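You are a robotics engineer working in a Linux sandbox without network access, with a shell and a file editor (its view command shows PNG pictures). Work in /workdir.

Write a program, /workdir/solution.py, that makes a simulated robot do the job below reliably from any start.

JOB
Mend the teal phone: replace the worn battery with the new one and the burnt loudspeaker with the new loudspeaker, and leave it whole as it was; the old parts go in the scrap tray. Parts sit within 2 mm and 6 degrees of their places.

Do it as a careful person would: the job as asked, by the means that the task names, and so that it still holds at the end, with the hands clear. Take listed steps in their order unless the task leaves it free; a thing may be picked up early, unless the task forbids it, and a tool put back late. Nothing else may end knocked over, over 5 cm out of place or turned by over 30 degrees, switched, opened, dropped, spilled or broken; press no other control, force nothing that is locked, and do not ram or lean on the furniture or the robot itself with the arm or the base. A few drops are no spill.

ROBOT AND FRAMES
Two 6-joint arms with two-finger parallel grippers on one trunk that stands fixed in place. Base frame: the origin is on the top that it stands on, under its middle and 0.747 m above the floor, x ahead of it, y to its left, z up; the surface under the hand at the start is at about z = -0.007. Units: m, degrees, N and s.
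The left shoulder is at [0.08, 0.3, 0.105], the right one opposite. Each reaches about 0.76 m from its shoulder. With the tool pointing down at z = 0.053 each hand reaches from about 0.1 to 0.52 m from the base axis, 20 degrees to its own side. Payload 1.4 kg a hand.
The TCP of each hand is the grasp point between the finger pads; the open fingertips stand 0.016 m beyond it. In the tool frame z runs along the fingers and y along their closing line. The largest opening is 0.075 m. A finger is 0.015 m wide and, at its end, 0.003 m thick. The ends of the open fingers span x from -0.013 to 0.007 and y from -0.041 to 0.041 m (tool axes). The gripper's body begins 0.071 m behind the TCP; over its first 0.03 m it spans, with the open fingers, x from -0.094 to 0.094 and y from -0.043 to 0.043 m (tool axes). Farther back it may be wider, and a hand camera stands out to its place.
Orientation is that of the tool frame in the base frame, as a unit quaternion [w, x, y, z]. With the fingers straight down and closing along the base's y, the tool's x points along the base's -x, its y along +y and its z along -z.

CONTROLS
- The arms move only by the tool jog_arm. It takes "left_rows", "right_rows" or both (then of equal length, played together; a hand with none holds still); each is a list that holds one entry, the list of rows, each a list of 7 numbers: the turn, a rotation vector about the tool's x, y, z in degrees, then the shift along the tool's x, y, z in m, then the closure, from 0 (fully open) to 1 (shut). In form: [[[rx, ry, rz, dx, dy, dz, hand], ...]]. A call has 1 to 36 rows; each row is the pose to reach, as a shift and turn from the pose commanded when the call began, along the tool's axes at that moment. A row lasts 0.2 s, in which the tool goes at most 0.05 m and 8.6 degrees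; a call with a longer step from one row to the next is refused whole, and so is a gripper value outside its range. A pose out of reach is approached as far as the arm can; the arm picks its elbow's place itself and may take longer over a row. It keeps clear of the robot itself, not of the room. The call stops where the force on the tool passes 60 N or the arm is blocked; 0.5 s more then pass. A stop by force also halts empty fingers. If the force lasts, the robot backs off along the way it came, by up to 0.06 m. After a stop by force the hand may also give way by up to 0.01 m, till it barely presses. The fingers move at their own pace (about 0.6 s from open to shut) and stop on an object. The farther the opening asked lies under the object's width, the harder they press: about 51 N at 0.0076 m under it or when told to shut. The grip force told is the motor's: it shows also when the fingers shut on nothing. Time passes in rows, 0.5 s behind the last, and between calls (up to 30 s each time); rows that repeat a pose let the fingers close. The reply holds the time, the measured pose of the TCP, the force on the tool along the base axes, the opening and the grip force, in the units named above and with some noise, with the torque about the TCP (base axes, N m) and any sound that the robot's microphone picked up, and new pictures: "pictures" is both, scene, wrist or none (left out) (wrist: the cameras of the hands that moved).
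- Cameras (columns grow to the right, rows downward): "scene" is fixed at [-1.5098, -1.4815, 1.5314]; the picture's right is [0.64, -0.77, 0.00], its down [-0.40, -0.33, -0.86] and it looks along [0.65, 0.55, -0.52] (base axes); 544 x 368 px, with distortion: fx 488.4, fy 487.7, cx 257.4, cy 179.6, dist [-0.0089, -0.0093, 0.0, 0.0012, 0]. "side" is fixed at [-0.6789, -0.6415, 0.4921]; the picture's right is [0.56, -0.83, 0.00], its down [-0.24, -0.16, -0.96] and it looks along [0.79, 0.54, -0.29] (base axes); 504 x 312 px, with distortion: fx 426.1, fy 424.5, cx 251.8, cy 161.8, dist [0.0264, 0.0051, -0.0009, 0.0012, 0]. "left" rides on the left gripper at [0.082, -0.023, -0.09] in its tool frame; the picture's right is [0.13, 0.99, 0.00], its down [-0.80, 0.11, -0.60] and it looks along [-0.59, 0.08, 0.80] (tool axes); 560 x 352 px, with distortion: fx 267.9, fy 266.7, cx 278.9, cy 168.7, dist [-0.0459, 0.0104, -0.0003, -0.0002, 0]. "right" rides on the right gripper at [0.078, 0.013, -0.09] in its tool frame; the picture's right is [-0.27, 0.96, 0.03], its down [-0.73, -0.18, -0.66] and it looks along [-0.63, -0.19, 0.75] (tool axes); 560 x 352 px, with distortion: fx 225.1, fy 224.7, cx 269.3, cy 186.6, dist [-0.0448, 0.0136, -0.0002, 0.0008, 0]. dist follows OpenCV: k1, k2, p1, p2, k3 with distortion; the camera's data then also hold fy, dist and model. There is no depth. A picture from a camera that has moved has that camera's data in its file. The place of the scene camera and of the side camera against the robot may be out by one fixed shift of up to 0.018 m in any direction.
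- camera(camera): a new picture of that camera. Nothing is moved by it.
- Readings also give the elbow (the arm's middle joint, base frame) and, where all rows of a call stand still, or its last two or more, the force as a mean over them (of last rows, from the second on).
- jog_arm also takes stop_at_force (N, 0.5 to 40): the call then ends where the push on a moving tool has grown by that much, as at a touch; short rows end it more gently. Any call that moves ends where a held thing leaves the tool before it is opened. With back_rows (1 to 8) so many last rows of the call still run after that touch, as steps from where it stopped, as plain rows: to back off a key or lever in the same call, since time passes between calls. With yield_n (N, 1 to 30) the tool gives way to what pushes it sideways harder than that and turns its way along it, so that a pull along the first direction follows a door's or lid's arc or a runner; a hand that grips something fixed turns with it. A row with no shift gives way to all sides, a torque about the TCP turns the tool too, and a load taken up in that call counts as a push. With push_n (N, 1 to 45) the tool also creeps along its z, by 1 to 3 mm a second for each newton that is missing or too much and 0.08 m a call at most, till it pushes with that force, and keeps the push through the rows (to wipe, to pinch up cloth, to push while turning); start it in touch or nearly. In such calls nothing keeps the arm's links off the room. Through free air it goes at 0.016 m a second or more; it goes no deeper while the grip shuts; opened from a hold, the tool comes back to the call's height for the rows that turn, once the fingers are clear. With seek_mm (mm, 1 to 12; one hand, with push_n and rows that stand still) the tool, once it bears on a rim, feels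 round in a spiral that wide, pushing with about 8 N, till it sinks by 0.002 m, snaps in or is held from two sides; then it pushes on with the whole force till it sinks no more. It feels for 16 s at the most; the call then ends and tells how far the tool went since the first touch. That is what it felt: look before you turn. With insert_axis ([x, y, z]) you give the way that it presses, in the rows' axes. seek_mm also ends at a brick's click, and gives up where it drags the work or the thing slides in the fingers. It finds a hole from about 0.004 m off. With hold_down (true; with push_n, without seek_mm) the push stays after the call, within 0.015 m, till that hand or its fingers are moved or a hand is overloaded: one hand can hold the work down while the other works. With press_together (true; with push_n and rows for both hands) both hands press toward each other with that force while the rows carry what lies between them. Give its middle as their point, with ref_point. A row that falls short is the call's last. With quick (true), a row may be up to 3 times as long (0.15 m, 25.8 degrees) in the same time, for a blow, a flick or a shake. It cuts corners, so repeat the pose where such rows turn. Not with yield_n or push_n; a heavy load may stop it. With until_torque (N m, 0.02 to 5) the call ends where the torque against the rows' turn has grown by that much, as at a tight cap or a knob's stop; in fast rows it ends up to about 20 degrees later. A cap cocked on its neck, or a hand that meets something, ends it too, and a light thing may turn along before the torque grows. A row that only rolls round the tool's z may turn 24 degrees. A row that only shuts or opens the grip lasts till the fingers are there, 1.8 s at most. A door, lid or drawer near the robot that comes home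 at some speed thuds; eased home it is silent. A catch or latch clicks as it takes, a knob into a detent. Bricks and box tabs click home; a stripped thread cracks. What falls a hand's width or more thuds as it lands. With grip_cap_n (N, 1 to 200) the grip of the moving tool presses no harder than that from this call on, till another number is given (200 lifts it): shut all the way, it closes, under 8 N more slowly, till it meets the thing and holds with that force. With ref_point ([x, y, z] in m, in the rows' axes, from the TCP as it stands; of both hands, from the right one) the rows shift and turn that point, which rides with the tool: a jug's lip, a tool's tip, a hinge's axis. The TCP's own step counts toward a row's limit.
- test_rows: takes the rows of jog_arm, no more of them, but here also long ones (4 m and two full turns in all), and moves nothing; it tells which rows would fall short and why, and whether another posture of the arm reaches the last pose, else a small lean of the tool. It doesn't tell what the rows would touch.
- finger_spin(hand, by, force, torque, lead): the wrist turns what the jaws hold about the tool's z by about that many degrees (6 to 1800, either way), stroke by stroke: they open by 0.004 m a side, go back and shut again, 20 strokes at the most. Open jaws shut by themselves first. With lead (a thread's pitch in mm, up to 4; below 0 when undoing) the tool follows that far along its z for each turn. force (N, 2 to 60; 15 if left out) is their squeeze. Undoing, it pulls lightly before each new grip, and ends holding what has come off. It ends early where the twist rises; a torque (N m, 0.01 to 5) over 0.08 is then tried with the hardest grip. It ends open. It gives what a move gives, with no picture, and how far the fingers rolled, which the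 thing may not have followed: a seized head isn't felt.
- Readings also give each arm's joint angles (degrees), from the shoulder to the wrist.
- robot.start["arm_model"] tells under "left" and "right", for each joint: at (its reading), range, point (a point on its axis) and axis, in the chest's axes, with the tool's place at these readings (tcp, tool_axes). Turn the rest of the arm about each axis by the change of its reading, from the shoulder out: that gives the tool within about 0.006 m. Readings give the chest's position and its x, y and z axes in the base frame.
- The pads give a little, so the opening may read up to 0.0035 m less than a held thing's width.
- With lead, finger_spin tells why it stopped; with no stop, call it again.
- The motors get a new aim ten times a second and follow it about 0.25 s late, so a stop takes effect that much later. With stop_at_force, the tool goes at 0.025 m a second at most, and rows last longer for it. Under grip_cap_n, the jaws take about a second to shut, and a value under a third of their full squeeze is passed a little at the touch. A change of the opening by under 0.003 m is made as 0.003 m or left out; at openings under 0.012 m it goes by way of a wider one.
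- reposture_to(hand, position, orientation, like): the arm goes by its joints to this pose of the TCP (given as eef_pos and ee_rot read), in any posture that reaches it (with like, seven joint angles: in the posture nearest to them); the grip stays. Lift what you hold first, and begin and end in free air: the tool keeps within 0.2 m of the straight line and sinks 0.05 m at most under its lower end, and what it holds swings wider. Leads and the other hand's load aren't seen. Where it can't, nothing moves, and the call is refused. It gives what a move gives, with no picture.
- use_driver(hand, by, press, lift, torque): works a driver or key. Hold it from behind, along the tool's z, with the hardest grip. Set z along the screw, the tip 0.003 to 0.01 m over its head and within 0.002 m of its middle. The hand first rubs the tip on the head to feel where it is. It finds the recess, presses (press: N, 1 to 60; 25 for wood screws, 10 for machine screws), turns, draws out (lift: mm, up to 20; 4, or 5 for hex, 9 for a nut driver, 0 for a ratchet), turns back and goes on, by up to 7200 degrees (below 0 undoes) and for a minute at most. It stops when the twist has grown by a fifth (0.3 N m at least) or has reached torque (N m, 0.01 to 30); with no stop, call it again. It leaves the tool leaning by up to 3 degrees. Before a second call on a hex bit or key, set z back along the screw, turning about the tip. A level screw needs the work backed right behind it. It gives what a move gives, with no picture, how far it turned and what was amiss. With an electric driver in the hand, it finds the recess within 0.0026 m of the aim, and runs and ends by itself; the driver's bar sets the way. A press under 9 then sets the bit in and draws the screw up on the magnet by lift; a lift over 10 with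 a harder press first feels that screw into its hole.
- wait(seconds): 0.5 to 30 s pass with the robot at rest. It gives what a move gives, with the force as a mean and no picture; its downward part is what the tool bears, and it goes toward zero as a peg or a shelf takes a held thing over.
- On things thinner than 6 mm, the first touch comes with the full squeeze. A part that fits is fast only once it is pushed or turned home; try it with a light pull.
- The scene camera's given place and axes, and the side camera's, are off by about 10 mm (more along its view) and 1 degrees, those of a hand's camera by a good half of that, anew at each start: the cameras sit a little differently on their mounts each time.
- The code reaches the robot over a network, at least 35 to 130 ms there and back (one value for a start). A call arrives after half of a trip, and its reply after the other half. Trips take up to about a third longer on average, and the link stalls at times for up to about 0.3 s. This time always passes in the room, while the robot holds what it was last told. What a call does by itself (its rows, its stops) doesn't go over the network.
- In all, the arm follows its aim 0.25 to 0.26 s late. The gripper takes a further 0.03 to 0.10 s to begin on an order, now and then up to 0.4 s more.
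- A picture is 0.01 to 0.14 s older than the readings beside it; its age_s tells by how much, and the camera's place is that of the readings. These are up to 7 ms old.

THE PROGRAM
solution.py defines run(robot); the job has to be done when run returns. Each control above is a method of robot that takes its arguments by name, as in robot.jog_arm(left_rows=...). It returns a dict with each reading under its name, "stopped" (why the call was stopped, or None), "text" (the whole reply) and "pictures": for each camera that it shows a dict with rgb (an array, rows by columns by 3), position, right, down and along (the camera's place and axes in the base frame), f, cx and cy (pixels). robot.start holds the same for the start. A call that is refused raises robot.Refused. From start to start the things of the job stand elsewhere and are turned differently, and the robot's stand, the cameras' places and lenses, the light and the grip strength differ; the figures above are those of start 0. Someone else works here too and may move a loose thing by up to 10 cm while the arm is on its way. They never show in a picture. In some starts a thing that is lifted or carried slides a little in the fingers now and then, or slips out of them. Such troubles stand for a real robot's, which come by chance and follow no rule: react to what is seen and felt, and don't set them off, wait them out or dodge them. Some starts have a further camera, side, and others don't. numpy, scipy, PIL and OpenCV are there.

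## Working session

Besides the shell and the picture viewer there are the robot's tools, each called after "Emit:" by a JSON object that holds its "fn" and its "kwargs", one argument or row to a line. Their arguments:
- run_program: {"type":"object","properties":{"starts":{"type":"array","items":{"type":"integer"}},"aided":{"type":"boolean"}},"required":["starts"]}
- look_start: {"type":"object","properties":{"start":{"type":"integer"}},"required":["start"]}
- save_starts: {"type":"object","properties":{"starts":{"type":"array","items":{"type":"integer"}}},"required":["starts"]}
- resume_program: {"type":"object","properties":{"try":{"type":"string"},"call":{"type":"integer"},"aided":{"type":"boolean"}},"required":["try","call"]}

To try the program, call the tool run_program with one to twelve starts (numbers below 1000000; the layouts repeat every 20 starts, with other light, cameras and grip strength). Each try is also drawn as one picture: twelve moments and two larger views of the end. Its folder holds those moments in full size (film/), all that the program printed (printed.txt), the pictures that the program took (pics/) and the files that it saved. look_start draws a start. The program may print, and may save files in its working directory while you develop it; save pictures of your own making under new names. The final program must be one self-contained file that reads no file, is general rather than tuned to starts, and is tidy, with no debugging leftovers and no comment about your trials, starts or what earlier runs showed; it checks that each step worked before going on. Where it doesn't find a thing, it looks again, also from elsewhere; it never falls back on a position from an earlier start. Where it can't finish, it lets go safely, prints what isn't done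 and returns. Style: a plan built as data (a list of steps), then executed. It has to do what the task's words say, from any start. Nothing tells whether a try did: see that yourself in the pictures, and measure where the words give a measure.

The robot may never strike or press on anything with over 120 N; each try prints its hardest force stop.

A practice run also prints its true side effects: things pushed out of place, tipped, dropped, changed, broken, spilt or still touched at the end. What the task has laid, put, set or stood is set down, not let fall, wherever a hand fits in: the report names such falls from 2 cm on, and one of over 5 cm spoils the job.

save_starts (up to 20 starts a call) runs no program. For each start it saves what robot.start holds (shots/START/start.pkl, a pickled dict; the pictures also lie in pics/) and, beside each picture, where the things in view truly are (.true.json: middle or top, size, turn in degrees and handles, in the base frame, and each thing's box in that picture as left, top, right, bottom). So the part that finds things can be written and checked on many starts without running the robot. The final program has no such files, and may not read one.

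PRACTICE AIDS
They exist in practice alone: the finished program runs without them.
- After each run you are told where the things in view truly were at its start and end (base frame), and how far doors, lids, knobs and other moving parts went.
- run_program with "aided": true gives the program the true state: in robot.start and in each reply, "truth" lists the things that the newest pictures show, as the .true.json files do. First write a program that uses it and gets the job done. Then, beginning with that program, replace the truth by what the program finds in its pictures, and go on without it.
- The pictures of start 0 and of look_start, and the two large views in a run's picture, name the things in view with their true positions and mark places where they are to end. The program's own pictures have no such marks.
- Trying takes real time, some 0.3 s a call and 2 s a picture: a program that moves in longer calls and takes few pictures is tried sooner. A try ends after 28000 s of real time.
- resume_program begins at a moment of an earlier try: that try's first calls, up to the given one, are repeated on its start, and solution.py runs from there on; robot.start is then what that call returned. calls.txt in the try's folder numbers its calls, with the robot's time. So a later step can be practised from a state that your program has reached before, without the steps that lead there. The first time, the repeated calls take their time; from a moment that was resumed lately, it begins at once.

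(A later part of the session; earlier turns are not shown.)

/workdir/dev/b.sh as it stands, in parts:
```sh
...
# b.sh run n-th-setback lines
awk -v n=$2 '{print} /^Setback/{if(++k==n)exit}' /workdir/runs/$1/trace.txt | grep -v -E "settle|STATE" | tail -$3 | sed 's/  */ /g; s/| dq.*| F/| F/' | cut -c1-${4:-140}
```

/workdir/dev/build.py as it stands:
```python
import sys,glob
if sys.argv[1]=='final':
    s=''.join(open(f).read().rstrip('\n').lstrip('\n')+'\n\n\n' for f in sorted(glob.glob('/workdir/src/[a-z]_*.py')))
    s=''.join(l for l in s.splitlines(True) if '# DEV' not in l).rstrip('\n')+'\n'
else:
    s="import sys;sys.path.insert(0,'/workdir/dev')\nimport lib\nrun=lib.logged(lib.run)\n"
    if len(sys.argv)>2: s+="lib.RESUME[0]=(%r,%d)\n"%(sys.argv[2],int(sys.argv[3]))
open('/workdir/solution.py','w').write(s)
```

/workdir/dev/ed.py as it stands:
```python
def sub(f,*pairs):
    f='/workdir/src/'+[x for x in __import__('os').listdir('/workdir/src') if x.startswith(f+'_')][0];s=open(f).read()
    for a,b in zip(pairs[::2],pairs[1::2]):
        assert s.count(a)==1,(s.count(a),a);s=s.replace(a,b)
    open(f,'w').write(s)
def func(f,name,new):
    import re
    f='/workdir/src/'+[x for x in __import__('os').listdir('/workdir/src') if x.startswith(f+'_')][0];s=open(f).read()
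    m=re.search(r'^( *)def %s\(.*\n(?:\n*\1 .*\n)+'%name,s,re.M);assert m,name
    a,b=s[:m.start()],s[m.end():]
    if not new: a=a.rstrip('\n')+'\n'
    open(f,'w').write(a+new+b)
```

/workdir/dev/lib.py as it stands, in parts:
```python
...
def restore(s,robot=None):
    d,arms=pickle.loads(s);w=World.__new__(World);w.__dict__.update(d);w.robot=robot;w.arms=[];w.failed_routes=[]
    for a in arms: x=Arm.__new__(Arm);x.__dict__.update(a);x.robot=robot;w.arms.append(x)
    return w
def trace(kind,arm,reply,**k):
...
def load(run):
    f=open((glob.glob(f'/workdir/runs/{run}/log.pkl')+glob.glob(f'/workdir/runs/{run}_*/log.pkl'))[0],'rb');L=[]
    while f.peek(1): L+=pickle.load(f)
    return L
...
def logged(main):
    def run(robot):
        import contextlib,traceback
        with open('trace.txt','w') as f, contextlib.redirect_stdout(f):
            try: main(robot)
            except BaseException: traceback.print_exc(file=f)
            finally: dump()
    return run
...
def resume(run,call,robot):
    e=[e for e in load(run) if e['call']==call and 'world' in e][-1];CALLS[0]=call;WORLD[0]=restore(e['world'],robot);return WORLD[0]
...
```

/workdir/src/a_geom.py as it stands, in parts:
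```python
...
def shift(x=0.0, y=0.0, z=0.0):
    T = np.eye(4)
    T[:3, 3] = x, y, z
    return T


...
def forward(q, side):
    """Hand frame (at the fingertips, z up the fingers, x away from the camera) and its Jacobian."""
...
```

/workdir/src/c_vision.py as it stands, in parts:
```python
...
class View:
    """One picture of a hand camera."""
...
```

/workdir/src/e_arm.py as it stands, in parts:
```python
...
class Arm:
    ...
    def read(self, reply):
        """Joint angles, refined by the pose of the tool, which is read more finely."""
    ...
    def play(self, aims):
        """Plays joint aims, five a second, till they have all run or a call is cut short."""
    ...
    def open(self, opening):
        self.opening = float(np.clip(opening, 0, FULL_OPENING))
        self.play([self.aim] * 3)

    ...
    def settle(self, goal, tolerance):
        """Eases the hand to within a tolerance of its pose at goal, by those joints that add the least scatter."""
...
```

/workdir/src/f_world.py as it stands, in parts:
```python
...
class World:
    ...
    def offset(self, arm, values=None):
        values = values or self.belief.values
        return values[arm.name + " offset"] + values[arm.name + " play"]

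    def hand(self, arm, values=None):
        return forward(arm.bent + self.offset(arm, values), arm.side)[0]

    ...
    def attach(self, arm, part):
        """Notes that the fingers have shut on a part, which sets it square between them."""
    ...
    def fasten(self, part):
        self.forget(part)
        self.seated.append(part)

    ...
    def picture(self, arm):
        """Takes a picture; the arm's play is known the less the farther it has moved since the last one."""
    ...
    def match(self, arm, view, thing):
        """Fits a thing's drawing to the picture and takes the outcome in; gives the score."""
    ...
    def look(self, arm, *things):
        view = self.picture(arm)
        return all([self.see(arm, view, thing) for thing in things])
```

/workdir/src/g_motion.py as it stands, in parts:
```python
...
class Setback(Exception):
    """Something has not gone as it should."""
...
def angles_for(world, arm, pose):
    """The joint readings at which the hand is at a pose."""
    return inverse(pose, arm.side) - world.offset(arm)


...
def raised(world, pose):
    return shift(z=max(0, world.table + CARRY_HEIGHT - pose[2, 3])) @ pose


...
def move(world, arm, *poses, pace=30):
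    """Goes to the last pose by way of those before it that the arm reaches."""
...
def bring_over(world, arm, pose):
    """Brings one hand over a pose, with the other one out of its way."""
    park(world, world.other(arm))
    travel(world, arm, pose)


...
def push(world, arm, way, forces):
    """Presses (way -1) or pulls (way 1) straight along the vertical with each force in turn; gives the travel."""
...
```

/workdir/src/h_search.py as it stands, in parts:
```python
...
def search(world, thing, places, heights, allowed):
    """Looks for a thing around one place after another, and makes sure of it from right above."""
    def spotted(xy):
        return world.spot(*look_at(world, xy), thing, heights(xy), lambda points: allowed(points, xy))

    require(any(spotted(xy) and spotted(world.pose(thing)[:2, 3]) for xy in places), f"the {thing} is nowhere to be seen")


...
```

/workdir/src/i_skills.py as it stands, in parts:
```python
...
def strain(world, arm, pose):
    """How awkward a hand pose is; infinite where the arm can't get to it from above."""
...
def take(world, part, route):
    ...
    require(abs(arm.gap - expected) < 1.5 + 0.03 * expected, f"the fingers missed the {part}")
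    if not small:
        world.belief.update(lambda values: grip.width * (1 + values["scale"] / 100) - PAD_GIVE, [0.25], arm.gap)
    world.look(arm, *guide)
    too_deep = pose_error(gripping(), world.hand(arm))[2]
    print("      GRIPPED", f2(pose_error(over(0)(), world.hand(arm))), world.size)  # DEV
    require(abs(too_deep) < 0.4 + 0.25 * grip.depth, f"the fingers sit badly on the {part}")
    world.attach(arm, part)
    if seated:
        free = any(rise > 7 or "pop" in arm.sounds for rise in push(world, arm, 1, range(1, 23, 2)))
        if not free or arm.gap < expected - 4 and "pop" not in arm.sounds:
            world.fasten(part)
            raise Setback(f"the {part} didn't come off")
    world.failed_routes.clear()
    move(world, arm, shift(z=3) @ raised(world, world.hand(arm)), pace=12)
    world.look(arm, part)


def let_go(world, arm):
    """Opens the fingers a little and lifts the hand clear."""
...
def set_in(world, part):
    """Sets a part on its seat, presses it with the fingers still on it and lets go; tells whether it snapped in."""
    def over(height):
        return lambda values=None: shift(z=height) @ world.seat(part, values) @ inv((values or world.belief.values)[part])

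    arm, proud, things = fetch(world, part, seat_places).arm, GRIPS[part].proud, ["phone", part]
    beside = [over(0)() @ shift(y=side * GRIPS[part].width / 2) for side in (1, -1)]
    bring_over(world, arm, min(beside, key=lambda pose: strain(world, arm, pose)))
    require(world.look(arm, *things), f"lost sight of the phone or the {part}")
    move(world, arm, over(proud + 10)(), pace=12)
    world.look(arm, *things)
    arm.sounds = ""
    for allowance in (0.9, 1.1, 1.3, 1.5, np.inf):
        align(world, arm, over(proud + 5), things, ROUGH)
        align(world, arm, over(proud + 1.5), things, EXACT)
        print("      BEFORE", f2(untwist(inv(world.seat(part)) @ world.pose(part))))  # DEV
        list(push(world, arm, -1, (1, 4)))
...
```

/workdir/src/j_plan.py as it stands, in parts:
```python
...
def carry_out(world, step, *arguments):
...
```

```bash
cut -c1-150 /workdir/runs/046_start179/trace.txt | grep -v PUSH; cd /workdir/dev;  awk '/STEP set_aside \[.lower/{p=1} p{print} /STEP scrap/{exit}' ../runs/043_start171/trace.txt | grep -E "PUSH|GAP|GRIPPED|Setback|n9" | sed 's/  */ /g; s/| dq.*| F/| F/' | cut -c1-110 | grep -v PUSH
```

```text
   #89 play l n9 t147 p 353.5 18.7 32.6 | dq -0.1 0.7 0.3 -0.3 0.1 -0.1 | F -0.1 0.0 -1.2 | gap 61.2 
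   #90 play l n9 t150 p 353.2 17.8 34.4 | dq 0.0 1.2 0.3 -0.3 0.6 -0.1 | F 1.5 -0.5 -0.2 | gap 61.2 
   #91 play l n9 t152 p 353.4 17.3 37.7 | dq -0.0 1.3 0.6 -0.6 0.7 -0.0 | F 0.5 -0.6 -1.2 | gap 61.2 
   #92 play l n11 t155 p 365.2 8.6 95.1 | dq -0.0 -0.3 -0.1 -0.9 0.0 -0.1 | F -0.2 -0.3 -0.7 | gap 61.2 
   #93 play l n7 t157 p 366.3 101.0 94.0 | dq -0.3 0.6 0.3 0.2 0.3 -0.2 | F -0.5 -0.1 0.4 | gap 61.2 
   #94 picture left
 GAP lower cover 54.4 54.0825990783206 0.9809392692557249
 GRIPPED -0.08 0.03 -0.49 0.19 0.26 0.08 0.9818065969267143
 #151 play l n9 t252 p 267.6 81.4 30.1 | F -0.3 -0.8 -5.4 | gap 54.4 
 #152 play l n9 t255 p 267.1 81.5 30.6 | F 0.6 0.5 -4.0 | gap 54.4 
 #153 play l n9 t257 p 266.5 81.1 30.8 | F -1.7 1.0 -4.1 | gap 54.4 
 #154 play l n9 t260 p 266.8 81.4 30.8 | F -0.5 -0.9 -9.7 | gap 54.4 
 #155 play l n9 t262 p 266.5 81.4 31.0 | F -0.9 0.2 -6.9 | gap 54.4 
 #156 play l n9 t265 p 266.2 81.0 31.2 | F -1.4 0.2 -9.2 | gap 54.4 
 #157 play l n9 t267 p 268.2 77.1 48.7 | F 0.2 -0.4 -1.5 | gap 6.0 {'stopped': 'stopped in row 9 (left hand): 
Setback: the lower cover didn't come off
 GAP lower cover 54.4 54.12337500919442 0.9816674108784718
 GRIPPED 0.48 -0.02 -0.19 0.22 -0.23 0.09 0.9823197606400765
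 #179 play l n9 t296 p 268.2 81.1 29.4 | F -1.2 -0.2 -4.3 | gap 54.4 
 #180 play l n9 t299 p 267.8 81.1 29.4 | F 0.2 0.6 -6.0 | gap 54.4 
 #181 play l n9 t301 p 267.3 80.7 29.8 | F -1.4 0.4 -4.8 | gap 54.4 
 #182 play l n9 t304 p 267.8 81.1 30.0 | F -0.5 -0.5 -6.0 | gap 54.4 
 #183 play l n9 t306 p 267.7 80.9 30.3 | F 0.1 -0.3 -7.2 | gap 54.4 
 #184 play l n9 t308 p 267.7 81.1 30.5 | F 0.7 0.1 -7.6 | gap 54.4 
 #185 play l n9 t311 p 273.7 76.0 48.4 | F -0.3 0.5 -1.4 | gap 0.0 {'stopped': 'stopped in row 9 (left hand): 
Setback: the lower cover didn't come off
 #191 play l n9 t321 p 307.7 83.9 94.3 | F -2.0 0.4 -0.9 | gap 75.2 
 GAP lower cover 54.4 54.1494408092848 0.9821328715943715
 GRIPPED 0.25 -0.04 0.09 0.06 -0.28 -0.07 0.9826221553503307
 #206 play l n9 t338 p 266.1 81.4 31.6 | F -0.4 0.0 -2.2 | gap 54.4 
 #207 play l n9 t341 p 265.7 81.0 32.0 | F -0.8 -0.1 -6.1 | gap 54.4 
 #208 play l n9 t343 p 265.7 81.1 32.0 | F 0.3 -0.5 -6.1 | gap 54.4 
 #209 play l n9 t346 p 265.3 81.0 32.4 | F 0.2 -0.9 -5.7 | gap 54.4 
 #210 play l n9 t348 p 265.4 81.3 32.7 | F 0.9 -0.7 -6.8 | gap 54.4 
 #211 play l n9 t351 p 266.0 81.4 33.0 | F 0.9 0.2 -12.2 | gap 54.4 
 #212 play l n9 t353 p 265.1 80.9 33.1 | F -0.4 0.4 -9.2 | gap 54.4 
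 #213 play l n9 t356 p 265.3 81.1 33.4 | F 1.0 0.5 -10.6 | gap 54.4 
 #214 play l n9 t358 p 254.0 81.3 62.0 | F 0.8 0.6 0.2 | gap 54.4 {'heard': 'pop'}
 #220 play l n9 t369 p 235.3 454.5 -1.9 | F 0.9 0.2 5.2 | gap 54.4 
```

```bash
cd /workdir/dev; cat > x5.py <<'E'
import sys;sys.path.insert(0,'/workdir/dev')
import lib
from lib import *
def main(robot):
    w=resume('043_start179',88,robot);arm=w.arms[0];arm.read(robot.start)
    arm.aim=[e for e in load('043_start179') if e['call']==89][0]['aim']
    w.attach(arm,'shell')
    any(rise > 7 for rise in push(w, arm, 1, range(1, 41, 2)))
    move(w,arm,shift(z=40)@raised(w,w.hand(arm)),pace=8)
    move(w,arm,shift(y=90)@w.hand(arm))
    w.picture(arm)
run=logged(main)
E
cp x5.py ../solution.py
```

```text
(no output)
```

Emit:
{"fn": "resume_program", "kwargs": {
  "try": "043_start179",
  "call": 89
}}

```text
start 179: the program ran to its end; ended at 162 s after 7 calls; force stops 0; side effects: ph shell is still touched; picture: runs/047_start179/film.png
truly, at the start (base frame, m): phone frame middle [0.35, 0.015, 0.026], turned -81.0 degrees; battery middle [0.182, 0.124, 0.007], turned -88.0 degrees; loudspeaker middle [0.199, 0.067, 0.007], turned 96.0 degrees; back shell middle [0.35, 0.015, 0.03], turned -81.0 degrees; scrap top [0.422, -0.255, -0.003], turned -83.0 degrees; scrap tray middle [0.422, -0.255, 0.005], turned -83.0 degrees; leaflet middle [0.577, 0.12, 0.122], turned -79.0 degrees; shell carton middle [0.512, 0.532, 0.084], turned -101.0 degrees; shell carton middle [0.516, 0.536, 0.047], turned -96.0 degrees; shell carton middle [0.52, 0.54, 0.011], turned -103.0 degrees; parts rest middle [0.189, 0.104, -0.001], turned -79.0 degrees; air duster can middle [0.745, -0.479, 0.078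], turned -116.0 degrees
truly, at the end (base frame, m): phone frame middle [0.363, 0.098, 0.088], turned -80.0 degrees; battery middle [0.182, 0.124, 0.007], turned -88.0 degrees; loudspeaker middle [0.199, 0.067, 0.007], turned 96.0 degrees; back shell middle [0.363, 0.098, 0.092], turned -80.0 degrees; scrap top [0.422, -0.255, -0.003], turned -83.0 degrees; parts rest middle [0.189, 0.104, -0.001], turned -79.0 degrees; leaflet middle [0.577, 0.12, 0.122], turned -79.0 degrees; scrap tray middle [0.422, -0.255, 0.005], turned -83.0 degrees
```

```bash
cut -c1-150 /workdir/runs/047_start179/trace.txt | grep -v PUSH
```

```text
   #89 play l n9 t150 p 352.8 19.3 30.5 | dq -0.0 0.6 1.1 -1.0 0.2 0.0 | F -0.1 1.3 -6.5 | gap 61.2 
   #90 play l n9 t152 p 352.8 18.8 33.1 | dq 0.1 1.2 0.8 -0.7 0.6 0.0 | F 0.0 0.5 -2.4 | gap 61.2 {'heard': 'pop'}
   #91 play l n9 t155 p 352.9 18.2 36.8 | dq -0.0 1.4 0.8 -0.7 0.7 -0.0 | F 0.2 0.7 -2.1 | gap 61.2 
   #92 play l n9 t157 p 352.6 17.4 41.0 | dq 0.0 1.7 0.7 -0.6 0.9 -0.0 | F 0.1 0.1 -1.6 | gap 61.2 
   #93 play l n11 t160 p 364.1 8.8 93.1 | dq -0.0 -0.1 0.1 -1.1 0.0 -0.0 | F 0.8 0.6 -0.4 | gap 61.2 
   #94 play l n7 t162 p 365.3 100.9 91.1 | dq -0.2 0.9 -0.1 0.5 0.6 0.0 | F 0.6 -0.2 -1.2 | gap 61.2 
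   #95 picture left
```

```bash
cd /workdir/dev; grep -h -E "^ *(LEFT|PRESSED)" ../runs/0[34]*/trace.txt | sed 's/ *-\?[0-9].*//' | sort | uniq -c; cat > x5.py <<'E'
import sys;sys.path.insert(0,'/workdir/dev')
import lib
from lib import *
MODE=1
def main(robot):
    w=resume('043_start171',150,robot);arm=w.arms[0];arm.read(robot.start)
    T,J = forward(arm.angles + w.offset(arm), arm.side);a=arm.angles-SAG;R=T[:3,:3]
    step=np.linalg.solve(J,[0,0,1,0,0,0])
    lead=lambda F,M:(np.degrees(F@J[:3])/1000+M@J[3:])/STIFFNESS
    for k in (1,2,3,4,5,6):
        L=np.zeros(6);L[MODE]=k*(3 if MODE<3 else 0.15)
        d=lead(R@L[:3],R@L[3:]);rest=a+4*step+lead(np.array([0,0,3]),np.zeros(3));print(L,d)
        arm.play([rest+x*d for x in (0,1,1,0,-1,-1,0,0)])
        if 'pop' in arm.sounds or arm.gap<40: break
    w.picture(arm)
run=logged(main)
E
cp x5.py ../solution.py
```

```text
      2       LEFT lower cover
     84       LEFT lower cover snap
     93       LEFT new battery snap
      2       LEFT new speaker
     86       LEFT new speaker snap
      5       LEFT shell
     82       LEFT shell snap
      1       LEFT upper cover
     86       LEFT upper cover snap
      2       PRESSED lower cover snap
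      2       PRESSED new speaker snap
      3       PRESSED shell snap
      1       PRESSED shell snappop
      1       PRESSED upper cover snap
```

Emit:
{"fn": "resume_program", "kwargs": {
  "try": "043_start171",
  "call": 150
}}

```text
start 171: the program ran to its end; ended at 264 s after 7 calls; force stops 0; side effects: ph speaker cover is still touched; picture: runs/048_start171/film.png
truly, at the start (base frame, m): phone frame middle [0.316, 0.067, 0.024], turned -99.0 degrees; battery middle [0.338, 0.347, 0.005], turned -129.0 degrees; loudspeaker middle [0.323, 0.287, 0.005], turned 77.0 degrees; back shell middle [0.316, 0.067, 0.027], turned -99.0 degrees; scrap top [0.295, -0.242, -0.005], turned -92.0 degrees; parts rest middle [0.329, 0.322, -0.003], turned -104.0 degrees; scrap tray middle [0.295, -0.242, 0.004], turned -92.0 degrees; leaflet middle [0.546, 0.137, 0.125], turned -98.0 degrees; air duster can middle [0.549, -0.435, 0.075], turned -118.0 degrees; shell carton middle [0.629, 0.463, 0.081], turned -96.0 degrees; shell carton middle [0.632, 0.467, 0.045], turned -91.0 degrees; shell carton middle [0.636, 0.472, 0.009], turned -98.0 degrees; wire spool middle [0.506, -0.71, 0.006], turned -99.0 degrees
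truly, at the end (base frame, m): phone frame middle [0.32, 0.055, 0.04], turned -98.0 degrees; camera module middle [0.374, 0.063, 0.044], turned -98.0 degrees; battery middle [0.338, 0.347, 0.005], turned -129.0 degrees; loudspeaker middle [0.323, 0.287, 0.005], turned 77.0 degrees; large board cover middle [0.159, 0.1, -0.006], turned -135.0 degrees; narrow bottom cover middle [0.269, 0.062, 0.042], turned -98.0 degrees; back shell middle [0.158, -0.065, -0.005], turned 135.0 degrees; worn battery middle [0.313, 0.056, 0.043], turned -98.0 degrees; scrap top [0.295, -0.242, -0.005], turned -92.0 degrees; scrap tray middle [0.295, -0.242, 0.004], turned -92.0 degrees; parts rest middle [0.329, 0.322, -0.003], turned -104.0 degrees; leaflet middle [0.546, 0.137, 0.125], turned -98.0 degrees; air duster can middle [0.549, -0.435, 0.075], turned -118.0 degrees
```

```bash
cd /workdir; cut -c1-150 runs/048_start171/trace.txt; sed -i 's/^MODE=1/MODE=5/' solution.py
```

```text
[0. 3. 0. 0. 0. 0.] [-0.53  0.09  0.39  2.42  2.62 -0.75]
   #151 play l n8 t252 p 267.3 81.7 30.3 | dq -0.0 1.1 1.1 -1.2 0.4 -0.0 | F -0.6 0.4 -4.5 | gap 54.4 
[0. 6. 0. 0. 0. 0.] [-1.05  0.19  0.78  4.84  5.24 -1.51]
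   #152 play l n8 t254 p 267.3 81.6 30.3 | dq -0.0 1.1 1.1 -1.2 0.4 -0.0 | F -1.9 -0.6 -8.2 | gap 54.4 
[0. 9. 0. 0. 0. 0.] [-1.58  0.28  1.16  7.26  7.86 -2.26]
   #153 play l n8 t257 p 266.9 81.5 30.5 | dq 0.0 1.1 1.1 -1.1 0.3 -0.0 | F -2.7 0.5 -8.4 | gap 54.4 
[ 0. 12.  0.  0.  0.  0.] [-2.1   0.37  1.55  9.69 10.48 -3.02]
   #154 play l n8 t259 p 267.4 81.2 30.2 | dq 0.0 1.1 1.2 -1.3 0.4 -0.0 | F 1.6 -2.0 -3.4 | gap 54.4 
[ 0. 15.  0.  0.  0.  0.] [-2.63  0.46  1.94 12.11 13.1  -3.77]
   #155 play l n8 t261 p 266.3 80.6 30.4 | dq 0.3 1.1 1.1 -1.2 0.4 0.1 | F -0.1 0.6 -3.9 | gap 54.4 
[ 0. 18.  0.  0.  0.  0.] [-3.15  0.56  2.33 14.53 15.71 -4.53]
   #156 play l n8 t264 p 272.0 67.7 44.6 | dq 0.3 1.0 -2.2 0.2 -1.1 1.1 | F 2.4 -1.7 -0.1 | gap 54.4 {'heard': 'pop'}
   #157 picture left
```

Emit:
{"fn": "resume_program", "kwargs": {
  "try": "043_start171",
  "call": 150
}}

```text
start 171: the program ran to its end; ended at 263 s after 7 calls; force stops 0; side effects: ph speaker cover is still touched; picture: runs/049_start171/film.png
truly, at the start (base frame, m): phone frame middle [0.316, 0.067, 0.024], turned -99.0 degrees; battery middle [0.338, 0.347, 0.005], turned -129.0 degrees; loudspeaker middle [0.323, 0.287, 0.005], turned 77.0 degrees; back shell middle [0.316, 0.067, 0.027], turned -99.0 degrees; scrap top [0.295, -0.242, -0.005], turned -92.0 degrees; parts rest middle [0.329, 0.322, -0.003], turned -104.0 degrees; scrap tray middle [0.295, -0.242, 0.004], turned -92.0 degrees; leaflet middle [0.546, 0.137, 0.125], turned -98.0 degrees; air duster can middle [0.549, -0.435, 0.075], turned -118.0 degrees; shell carton middle [0.629, 0.463, 0.081], turned -96.0 degrees; shell carton middle [0.632, 0.467, 0.045], turned -91.0 degrees; shell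 carton middle [0.636, 0.472, 0.009], turned -98.0 degrees; wire spool middle [0.506, -0.71, 0.006], turned -99.0 degrees
truly, at the end (base frame, m): phone frame middle [0.316, 0.067, 0.024], turned -99.0 degrees; camera module middle [0.371, 0.075, 0.026], turned -99.0 degrees; battery middle [0.338, 0.347, 0.005], turned -129.0 degrees; loudspeaker middle [0.323, 0.287, 0.005], turned 77.0 degrees; large board cover middle [0.159, 0.1, -0.006], turned -135.0 degrees; narrow bottom cover middle [0.265, 0.075, 0.027], turned -99.0 degrees; back shell middle [0.158, -0.065, -0.005], turned 135.0 degrees; worn battery middle [0.31, 0.068, 0.026], turned -99.0 degrees; scrap top [0.295, -0.242, -0.005], turned -92.0 degrees; scrap tray middle [0.295, -0.242, 0.004], turned -92.0 degrees; parts rest middle [0.329, 0.322, -0.003], turned -104.0 degrees; leaflet middle [0.546, 0.137, 0.125], turned -98.0 degrees; air duster can middle [0.549, -0.435, 0.075], turned -118.0 degrees
```

```bash
cd /workdir; cut -c1-150 runs/049_start171/trace.txt
```

```text
[0.   0.   0.   0.   0.   0.15] [-0.11 -0.   -0.   -0.   -0.    0.86]
   #151 play l n8 t252 p 267.0 81.7 30.5 | dq 0.0 1.1 1.1 -1.1 0.4 -0.0 | F -0.4 0.9 -4.1 | gap 54.4 
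[0.  0.  0.  0.  0.  0.3] [-0.21 -0.   -0.   -0.   -0.    1.71]
   #152 play l n8 t254 p 267.0 81.4 30.3 | dq 0.1 1.1 1.1 -1.2 0.4 -0.1 | F -0.5 0.1 -4.7 | gap 54.4 
[0.   0.   0.   0.   0.   0.45] [-0.32 -0.   -0.   -0.   -0.    2.57]
   #153 play l n8 t256 p 267.0 81.6 30.4 | dq 0.0 1.1 1.1 -1.2 0.4 -0.1 | F -1.0 0.8 -5.9 | gap 54.4 
[0.  0.  0.  0.  0.  0.6] [-0.43 -0.   -0.   -0.   -0.    3.43]
   #154 play l n8 t259 p 267.0 81.5 30.4 | dq 0.1 1.1 1.1 -1.2 0.4 -0.2 | F -0.6 1.2 -3.6 | gap 54.4 
[0.   0.   0.   0.   0.   0.75] [-0.54 -0.   -0.   -0.   -0.    4.29]
   #155 play l n8 t261 p 267.2 81.5 30.4 | dq 0.0 1.1 1.1 -1.2 0.3 -0.2 | F 0.1 0.1 -2.4 | gap 54.4 
[0.  0.  0.  0.  0.  0.9] [-0.64 -0.   -0.   -0.   -0.    5.14]
   #156 play l n8 t263 p 267.2 81.6 30.5 | dq -0.0 1.1 1.1 -1.2 0.3 -0.2 | F 0.2 1.2 -3.4 | gap 54.4 
   #157 picture left
```

```bash
cd /workdir/dev; grep -l snappop ../runs/0[34]*/trace.txt; cat > x5.py <<'E'
import sys;sys.path.insert(0,'/workdir/dev')
import lib
from lib import *
def main(robot):
    w=resume('043_start179',88,robot);arm=w.arms[0];arm.read(robot.start)
    arm.aim=[e for e in load('043_start179') if e['call']==89][0]['aim']
    let_go(w,arm)
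    for s in PLAN[8:13]:
        if not carry_out(w,*s): break
run=logged(main)
E
cp x5.py ../solution.py
```

```text
../runs/031_start12/trace.txt
../runs/047_start179/trace.txt
```

Emit:
{"fn": "resume_program", "kwargs": {
  "try": "043_start179",
  "call": 89
}}

```text
start 179: the program ran to its end; ended at 395 s after 158 calls; force stops 0; side effects: none; picture: runs/050_start179/film.png
truly, at the start (base frame, m): phone frame middle [0.35, 0.015, 0.026], turned -81.0 degrees; battery middle [0.182, 0.124, 0.007], turned -88.0 degrees; loudspeaker middle [0.199, 0.067, 0.007], turned 96.0 degrees; back shell middle [0.35, 0.015, 0.03], turned -81.0 degrees; scrap top [0.422, -0.255, -0.003], turned -83.0 degrees; scrap tray middle [0.422, -0.255, 0.005], turned -83.0 degrees; leaflet middle [0.577, 0.12, 0.122], turned -79.0 degrees; shell carton middle [0.512, 0.532, 0.084], turned -101.0 degrees; shell carton middle [0.516, 0.536, 0.047], turned -96.0 degrees; shell carton middle [0.52, 0.54, 0.011], turned -103.0 degrees; parts rest middle [0.189, 0.104, -0.001], turned -79.0 degrees; air duster can middle [0.745, -0.479, 0.078], turned -116.0 degrees
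truly, at the end (base frame, m): phone frame middle [0.35, 0.015, 0.026], turned -81.0 degrees; camera module middle [0.4, 0.04, 0.028], turned -81.0 degrees; battery middle [0.182, 0.124, 0.007], turned -88.0 degrees; loudspeaker middle [0.199, 0.067, 0.007], turned 96.0 degrees; large board cover middle [0.285, 0.366, -0.004], turned -47.0 degrees; narrow bottom cover middle [0.281, -0.141, -0.004], turned -46.0 degrees; back shell middle [0.308, 0.245, -0.003], turned -92.0 degrees; worn battery middle [0.422, -0.23, -0.001], turned -62.0 degrees; burnt loudspeaker middle [0.431, -0.294, -0.001], turned -121.0 degrees; scrap top [0.422, -0.255, -0.003], turned -83.0 degrees; scrap tray middle [0.422, -0.255, 0.005], turned -83.0 degrees; shell carton middle [0.512, 0.532, 0.084], turned -101.0 degrees; parts rest middle [0.189, 0.104, -0.001], turned -79.0 degrees; air duster can middle [0.745, -0.479, 0.078], turned -116.0 degrees; shell carton middle [0.516, 0.536, 0.047], turned -96.0 degrees; shell carton middle [0.52, 0.54, 0.011], turned -103.0 degrees
```

```bash
cd /workdir; grep -E "^STEP|Setback|heard|PUSH [0-9]" runs/050_start179/trace.txt | sed 's/  */ /g; s/| dq.*| F/| F/' | cut -c1-120 | head -60; f=$(grep -l snappop runs/0[34]*/trace.txt|head -1); grep -B16 -A3 "PRESSED shell snappop" $f | grep -v -E "PUSH|settle" | sed 's/  */ /g; s/| dq.*| F/| F/' | cut -c1-120
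```

```text
STEP set_aside ['shell'] call 91 cpu 0
 PUSH 1 -0.03 0.62 0.29 0.03 0.05 0.09 
 PUSH 3 -0.06 0.97 0.48 0.03 0.17 0.13 
 PUSH 5 -0.75 0.29 0.85 0.01 0.13 0.04 
 PUSH 7 -0.53 0.54 1.10 -0.01 0.19 0.20 
 PUSH 9 -0.21 1.03 1.18 -0.06 0.24 0.20 
 #113 play l n9 t187 p 352.7 12.7 54.7 | F 0.0 0.8 -1.3 | gap 61.2 {'heard': 'pop'}
 PUSH 11 1.19 -5.72 24.60 -2.70 -0.92 0.15 pop
STEP set_aside ['upper cover'] call 123 cpu 2
 #146 play l n9 t239 p 396.1 25.9 33.8 | F -0.3 0.4 -0.5 | gap 55.6 {'heard': 'pop'}
 PUSH 1 0.36 0.29 3.10 -0.01 0.01 -0.09 pop
STEP set_aside ['lower cover'] call 156 cpu 6
 #181 play r n9 t294 p 298.4 -2.2 32.4 | F -0.4 -0.6 -0.2 | gap 55.6 {'heard': 'pop'}
 PUSH 1 -0.92 -0.89 0.69 -0.19 0.13 -0.05 pop
STEP scrap ['worn battery'] call 191 cpu 9
 PUSH 1 -0.07 -0.02 0.31 0.05 0.10 -0.01 
 PUSH 3 -0.10 -0.19 0.54 0.03 0.07 -0.02 
 #206 play r n9 t331 p 347.7 7.9 38.3 | F -0.4 -0.3 -2.6 | gap 49.3 {'heard': 'pop'}
 PUSH 5 0.45 0.94 7.04 0.39 -0.23 0.01 pop
STEP scrap ['burnt speaker'] call 216 cpu 10
 PUSH 1 0.04 -0.59 0.16 -0.14 -0.02 -0.14 
 PUSH 3 0.16 -0.75 0.45 -0.14 -0.03 -0.28 
 PUSH 5 0.27 -1.09 0.65 -0.09 0.05 -0.33 
 PUSH 7 0.04 -0.80 1.16 -0.04 0.00 -0.30 
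 #236 play r n9 t379 p 304.0 -13.2 49.3 | F 1.1 0.2 -1.1 | gap 12.6 {'heard': 'pop'}
 PUSH 9 3.39 -0.40 19.83 0.74 -1.52 -0.28 pop
 #486 play l n9 t782 p 334.5 111.5 32.1 | F -0.3 -0.5 24.7 | gap 36.7 
 #487 play l n9 t784 p 333.0 112.6 30.4 | F 0.1 -0.1 26.5 | gap 36.7 
 #488 play l n9 t787 p 332.2 112.7 27.1 | F -0.9 0.1 30.9 | gap 36.7 
 #489 play l n9 t789 p 332.4 113.2 26.8 | F -0.6 0.0 33.4 | gap 36.7 
 #490 play l n9 t791 p 332.3 113.2 26.2 | F -0.5 -0.5 38.4 | gap 36.7 {'heard': 'snap'}
 #491 play l n3 t793 p 334.1 110.4 34.1 | F 1.5 -1.2 7.5 | gap 36.7 
 #492 play l n7 t795 p 336.2 110.4 51.1 | F 1.5 -0.1 0.4 | gap 36.7 {'heard': 'pop'}
 #493 picture left
 fit phone -0.49 -0.70 0.05 -0.11 0.02 -0.13 0.04 score 0.79 share 0.14
 fit shell 0.00 0.04 0.07 0.14 0.01 -0.30 0.02 score 0.73 share 0.78
 PRESSED shell snappop -0.02 -0.20 0.89 0.01 -0.11 0.36
Setback: the shell doesn't snap in
STEP install ['shell'] call 493 cpu 63
 #494 play l n3 t796 p 336.4 110.4 50.9 | F 0.1 -0.1 0.4 | gap 36.7 
```

```bash
cd /workdir/dev; grep -h -o "'heard': '[^']*'" ../runs/*/trace.txt | sort | uniq -c; cat > q14.py <<'E'
from lib import *
import re,collections
from multiprocessing import Pool
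QUIET[0]=True
def score(e):
    w=restore(e['world']);a=[a for a in w.arms if a.name==e['arm']][0];v=View(e['o']['pictures'][e['arm']])
    return round(w.match(a,v,'phone'),2)
def one(d):
    run=os.path.basename(d);want=None;C={};out=[]
    for l in open(d+'/trace.txt'):
        if l.startswith("STEP"): p=re.search(r"(?:set_aside|scrap) \['(.*)'",l);want=None
        if 'PUSH' in l and 'pop' in l and p: want=p[1]
        if want and (m:=re.match(r' *#(\d+) picture',l)): C[int(m[1])]=want;want=None
    return [(C[e['call']],score(e),run,e['call']) for e in load(run) if e['kind']=='picture' and e['call'] in C]
R=sum(Pool(4).map(one,sorted(glob.glob('/workdir/runs/04[0-3]_*/log.pkl')) and [os.path.dirname(x) for x in sorted(glob.glob('/workdir/runs/04[0-3]_*/log.pkl'))]),[])
for p in dict.fromkeys(r[0] for r in R):
    r=sorted(x[1:] for x in R if x[0]==p);print(p,r[:3],[x[0] for x in r[3::8]])
for run in ('044','045','046','047','048','049'): print(run,score([e for e in load(run) if e['kind']=='picture'][-1]))
E
python3 q14.py | sed 's/np.float64//g'
```

```text
    570 'heard': 'pop'
    507 'heard': 'snap'
shell [(0.0, '041_start142', 88), (0.0, '041_start157', 85), (0.0, '042_start157', 84)] [0.0, (0.59), (0.71), (0.76), (0.8), (0.82)]
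upper cover [((0.68), '040_start149', 158), ((0.68), '041_start150', 118), ((0.68), '043_start178', 113)] [(0.69), (0.72), (0.73), (0.74), (0.75), (0.77)]
lower cover [((0.66), '043_start156', 144), ((0.67), '041_start143', 143), ((0.67), '042_start156', 147)] [(0.68), (0.7), (0.72), (0.72), (0.74), (0.76)]
worn battery [((0.66), '040_start149', 215), ((0.66), '041_start161', 213), ((0.66), '042_start162', 179)] [(0.67), (0.68), (0.69), (0.7), (0.71), (0.73)]
burnt speaker [((0.65), '042_start152', 208), ((0.66), '041_start152', 242), ((0.67), '043_start156', 197)] [(0.68), (0.7), (0.72), (0.74), (0.75), (0.77)]
044 0.34
045 0.77
046 0.78
047 0.36
048 0.2
049 0.72
```

```bash
cd /workdir/dev; python3 - <<'E'
from ed import *
sub('i','''    if seated:
        free = any(rise > 7 or "pop" in arm.sounds for rise in push(world, arm, 1, range(1, 23, 2)))
        if not free or arm.gap < expected - 4 and "pop" not in arm.sounds:
            world.fasten(part)
            raise Setback(f"the {part} didn't come off")
    world.failed_routes.clear()
    move(world, arm, shift(z=3) @ raised(world, world.hand(arm)), pace=12)
    world.look(arm, part)
''','''    top = shift(z=3) @ raised(world, world.hand(arm))
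    if not seated:
        move(world, arm, top, pace=12)
        world.look(arm, part)
    elif not pull_out(world, arm, part, top):
        world.fasten(part)
        arm.sounds = ""
        raise Setback(f"the {part} didn't come off")
    world.failed_routes.clear()


def beside(world, arm, part, pose):
    """A pose next to one over the phone, from which the camera sees the phone past the part in the hand."""
    return min([pose @ shift(y=side * GRIPS[part].width / 2) for side in (1, -1)], key=lambda T: strain(world, arm, T))


def pull_out(world, arm, part, top):
    """Pulls a gripped part off the phone; tells whether it came. A phone that comes along is pressed back on its holder."""
    def over(height):
        return shift(z=height) @ forward(start + world.offset(arm), arm.side)[0]

    start, gap = arm.bent, arm.gap
    for rise in push(world, arm, 1, range(1, 23, 2)):
        free = rise > 2 if "pop" in arm.sounds else rise > 7 and arm.gap > gap - 4
        if free or rise > 7 or "snap" in arm.sounds:
            break
    if not free:
        return False
    move(world, arm, top, beside(world, arm, part, top), pace=12)
    view = world.picture(arm)
    world.see(arm, view, part)
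    if world.see(arm, view, "phone") > GOOD_SCORE:
        return True
    move(world, arm, top, over(8), pace=8)
    arm.settle(angles_for(world, arm, over(2)), EXACT)
    arm.sounds = ""
    any(arm.heard_snap for _ in push(world, arm, -1, range(2, 43, 4)))
    return False
''','''    beside = [over(0)() @ shift(y=side * GRIPS[part].width / 2) for side in (1, -1)]
    bring_over(world, arm, min(beside, key=lambda pose: strain(world, arm, pose)))
''','''    bring_over(world, arm, beside(world, arm, part, over(0)()))
''')
E
python3 - <<'E'
import glob,re
S=[]
for d in sorted(glob.glob('/workdir/runs/04[23]_*/trace.txt')):
    t=open(d).read()
    if "install ['shell" not in t: continue
    t=t[t.rindex("install ['shell"):];t=t[t.rindex('GRIPPED'):];S.append(re.search(r'fit phone.*score (\S+) share (\S+)',t).groups())
print(sorted(S))
E
cat > x5.py <<'E'
import sys;sys.path.insert(0,'/workdir/dev')
import lib
from lib import *
def main(robot):
    w=resume('043_start179',88,robot);arm=w.arms[0];arm.read(robot.start)
    arm.aim=[e for e in load('043_start179') if e['call']==89][0]['aim'];arm.sounds=''
    w.attach(arm,'shell');print('PULLED',pull_out(w,arm,'shell',shift(z=3)@raised(w,w.hand(arm))));w.fasten('shell')
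    let_go(w,arm)
    for s in PLAN[8:10]:
        if not carry_out(w,*s): break
run=logged(main)
E
cp x5.py ../solution.py
```

```text
[('0.72', '0.45'), ('0.73', '0.35'), ('0.73', '0.38'), ('0.74', '0.19'), ('0.74', '0.36'), ('0.74', '0.39'), ('0.75', '0.32'), ('0.75', '0.34'), ('0.75', '0.34'), ('0.75', '0.36'), ('0.75', '0.43'), ('0.76', '0.37'), ('0.77', '0.16'), ('0.77', '0.21'), ('0.78', '0.15'), ('0.78', '0.19'), ('0.78', '0.21'), ('0.78', '0.24'), ('0.78', '0.29'), ('0.78', '0.33'), ('0.80', '0.18'), ('0.83', '0.13')]
```

Emit:
{"fn": "resume_program", "kwargs": {
  "try": "043_start179",
  "call": 89
}}

```text
start 179: the program ran to its end; ended at 284 s after 78 calls; force stops 0; side effects: none; picture: runs/051_start179/film.png
truly, at the start (base frame, m): phone frame middle [0.35, 0.015, 0.026], turned -81.0 degrees; battery middle [0.182, 0.124, 0.007], turned -88.0 degrees; loudspeaker middle [0.199, 0.067, 0.007], turned 96.0 degrees; back shell middle [0.35, 0.015, 0.03], turned -81.0 degrees; scrap top [0.422, -0.255, -0.003], turned -83.0 degrees; scrap tray middle [0.422, -0.255, 0.005], turned -83.0 degrees; leaflet middle [0.577, 0.12, 0.122], turned -79.0 degrees; shell carton middle [0.512, 0.532, 0.084], turned -101.0 degrees; shell carton middle [0.516, 0.536, 0.047], turned -96.0 degrees; shell carton middle [0.52, 0.54, 0.011], turned -103.0 degrees; parts rest middle [0.189, 0.104, -0.001], turned -79.0 degrees; air duster can middle [0.745, -0.479, 0.078], turned -116.0 degrees
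truly, at the end (base frame, m): phone frame middle [0.35, 0.015, 0.026], turned -81.0 degrees; battery middle [0.182, 0.124, 0.007], turned -88.0 degrees; loudspeaker middle [0.199, 0.067, 0.007], turned 96.0 degrees; large board cover middle [0.283, 0.366, -0.004], turned -46.0 degrees; narrow bottom cover middle [0.298, 0.006, 0.03], turned -81.0 degrees; back shell middle [0.307, 0.245, -0.003], turned -91.0 degrees; worn battery middle [0.343, 0.013, 0.029], turned -81.0 degrees; scrap top [0.422, -0.255, -0.003], turned -83.0 degrees; shell carton middle [0.512, 0.532, 0.084], turned -101.0 degrees; shell carton middle [0.516, 0.536, 0.047], turned -96.0 degrees; parts rest middle [0.189, 0.104, -0.001], turned -79.0 degrees; shell carton middle [0.52, 0.54, 0.011], turned -103.0 degrees; scrap tray middle [0.422, -0.255, 0.005], turned -83.0 degrees; leaflet middle [0.577, 0.12, 0.122], turned -79.0 degrees
```

```bash
cd /workdir; sed '/PULLED/q' runs/051_start179/trace.txt | grep -v settle | sed 's/  */ /g; s/| dq.*| F/| F/' | cut -c1-120; sed '1,/PULLED/d' runs/051_start179/trace.txt | grep -A4 -E "Setback|heard" | sed 's/  */ /g; s/| dq.*| F/| F/' | cut -c1-120 | head -40
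```

```text
 #89 play l n9 t150 p 352.8 19.3 30.5 | F -0.1 1.3 -6.5 | gap 61.2 
 PUSH 1 -0.05 0.29 0.09 -0.05 0.06 0.09 
 #90 play l n9 t152 p 352.8 18.8 33.1 | F 0.0 0.5 -2.4 | gap 61.2 {'heard': 'pop'}
 PUSH 3 -0.04 -0.21 2.76 -0.03 0.03 0.04 pop
 #91 play l n9 t155 p 346.4 50.3 50.4 | F 1.9 -0.3 -0.9 | gap 61.2 
 #92 picture left
 fit shell 0.21 0.07 0.54 0.15 0.12 -0.12 0.14 score 0.67 share 0.81
 fit phone -0.38 -0.34 -0.45 -0.04 -0.03 -0.16 -0.24 score 0.24 share 0.40
 fit phone -0.07 -0.19 -1.16 -0.39 0.17 -0.27 -0.02 score 0.23 share 0.39
 #93 play l n12 t158 p 353.2 20.0 40.5 | F -0.9 0.4 -1.6 | gap 61.2 
 #94 play l n6 t160 p 353.5 20.5 30.7 | F -1.0 0.3 3.4 | gap 61.2 
 #95 play l n6 t162 p 353.2 18.1 31.2 | F 0.5 -1.7 -0.6 | gap 61.2 
 #96 play l n6 t164 p 353.7 18.9 31.1 | F 1.1 -1.3 -1.2 | gap 61.2 
 #97 play l n6 t165 p 353.6 18.8 31.1 | F 0.1 0.5 -0.2 | gap 61.2 
 #98 play l n6 t167 p 353.6 18.9 31.1 | F 0.7 -1.3 -0.6 | gap 61.2 
 #99 play l n6 t169 p 352.7 18.0 31.2 | F 1.4 -1.3 0.0 | gap 61.2 
 #100 play l n6 t171 p 352.7 18.3 31.3 | F -1.0 -1.2 -0.5 | gap 61.2 
 #101 play l n6 t173 p 352.4 17.5 32.4 | F 0.3 0.6 -0.9 | gap 61.2 
 #102 play l n9 t175 p 352.9 18.8 30.5 | F 0.6 -0.8 2.6 | gap 61.2 
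 PUSH -2 0.58 1.34 -1.93 0.10 0.03 0.08 
 #103 play l n9 t178 p 353.0 19.1 30.0 | F 1.2 -1.0 5.7 | gap 61.2 
 PUSH -6 0.61 1.63 -2.47 0.24 -0.06 0.02 
 #104 play l n9 t180 p 353.0 19.0 29.4 | F 1.1 0.3 10.0 | gap 61.2 
 PUSH -10 0.63 1.52 -3.03 0.33 -0.17 -0.02 
 #105 play l n9 t182 p 353.7 19.7 28.9 | F -0.4 0.4 13.7 | gap 61.2 
 PUSH -14 1.41 2.18 -3.53 0.36 -0.15 0.10 
 #106 play l n9 t185 p 353.6 19.9 28.4 | F 0.4 -1.4 16.8 | gap 61.2 
 PUSH -18 1.25 2.34 -4.07 0.45 -0.17 0.08 
 #107 play l n9 t187 p 353.6 19.6 26.9 | F 2.0 -1.6 20.9 | gap 61.2 {'heard': 'snap'}
 PUSH -22 1.32 2.02 -5.54 0.61 -0.31 0.14 snap
PULLED False
 #133 play l n9 t231 p 350.9 9.3 73.6 | F 1.0 0.0 -0.7 | gap 61.2 {'heard': 'pop'}
 PUSH 17 1.16 -10.53 44.33 -5.04 -2.04 0.16 pop
 #134 play l n9 t233 p 344.2 49.1 54.9 | F -0.2 0.1 -0.7 | gap 61.2 
 #135 picture left
 fit shell -0.04 0.08 0.09 -0.17 0.24 -0.16 0.01 score 0.61 share 0.81
--
 #156 play l n9 t266 p 396.2 25.6 34.3 | F 1.5 -1.3 -0.6 | gap 55.6 {'heard': 'pop'}
 PUSH 1 0.73 0.27 3.44 -0.14 -0.03 0.05 pop
 #157 play l n9 t269 p 390.3 55.0 53.1 | F 1.3 -1.8 0.3 | gap 56.0 
 #158 picture left
 fit upper cover -0.17 -0.07 0.06 0.55 -0.41 -0.12 0.36 score 0.80 share 0.84
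```

```bash
cd /workdir/dev; python3 build.py dev
```

```text
(no output)
```

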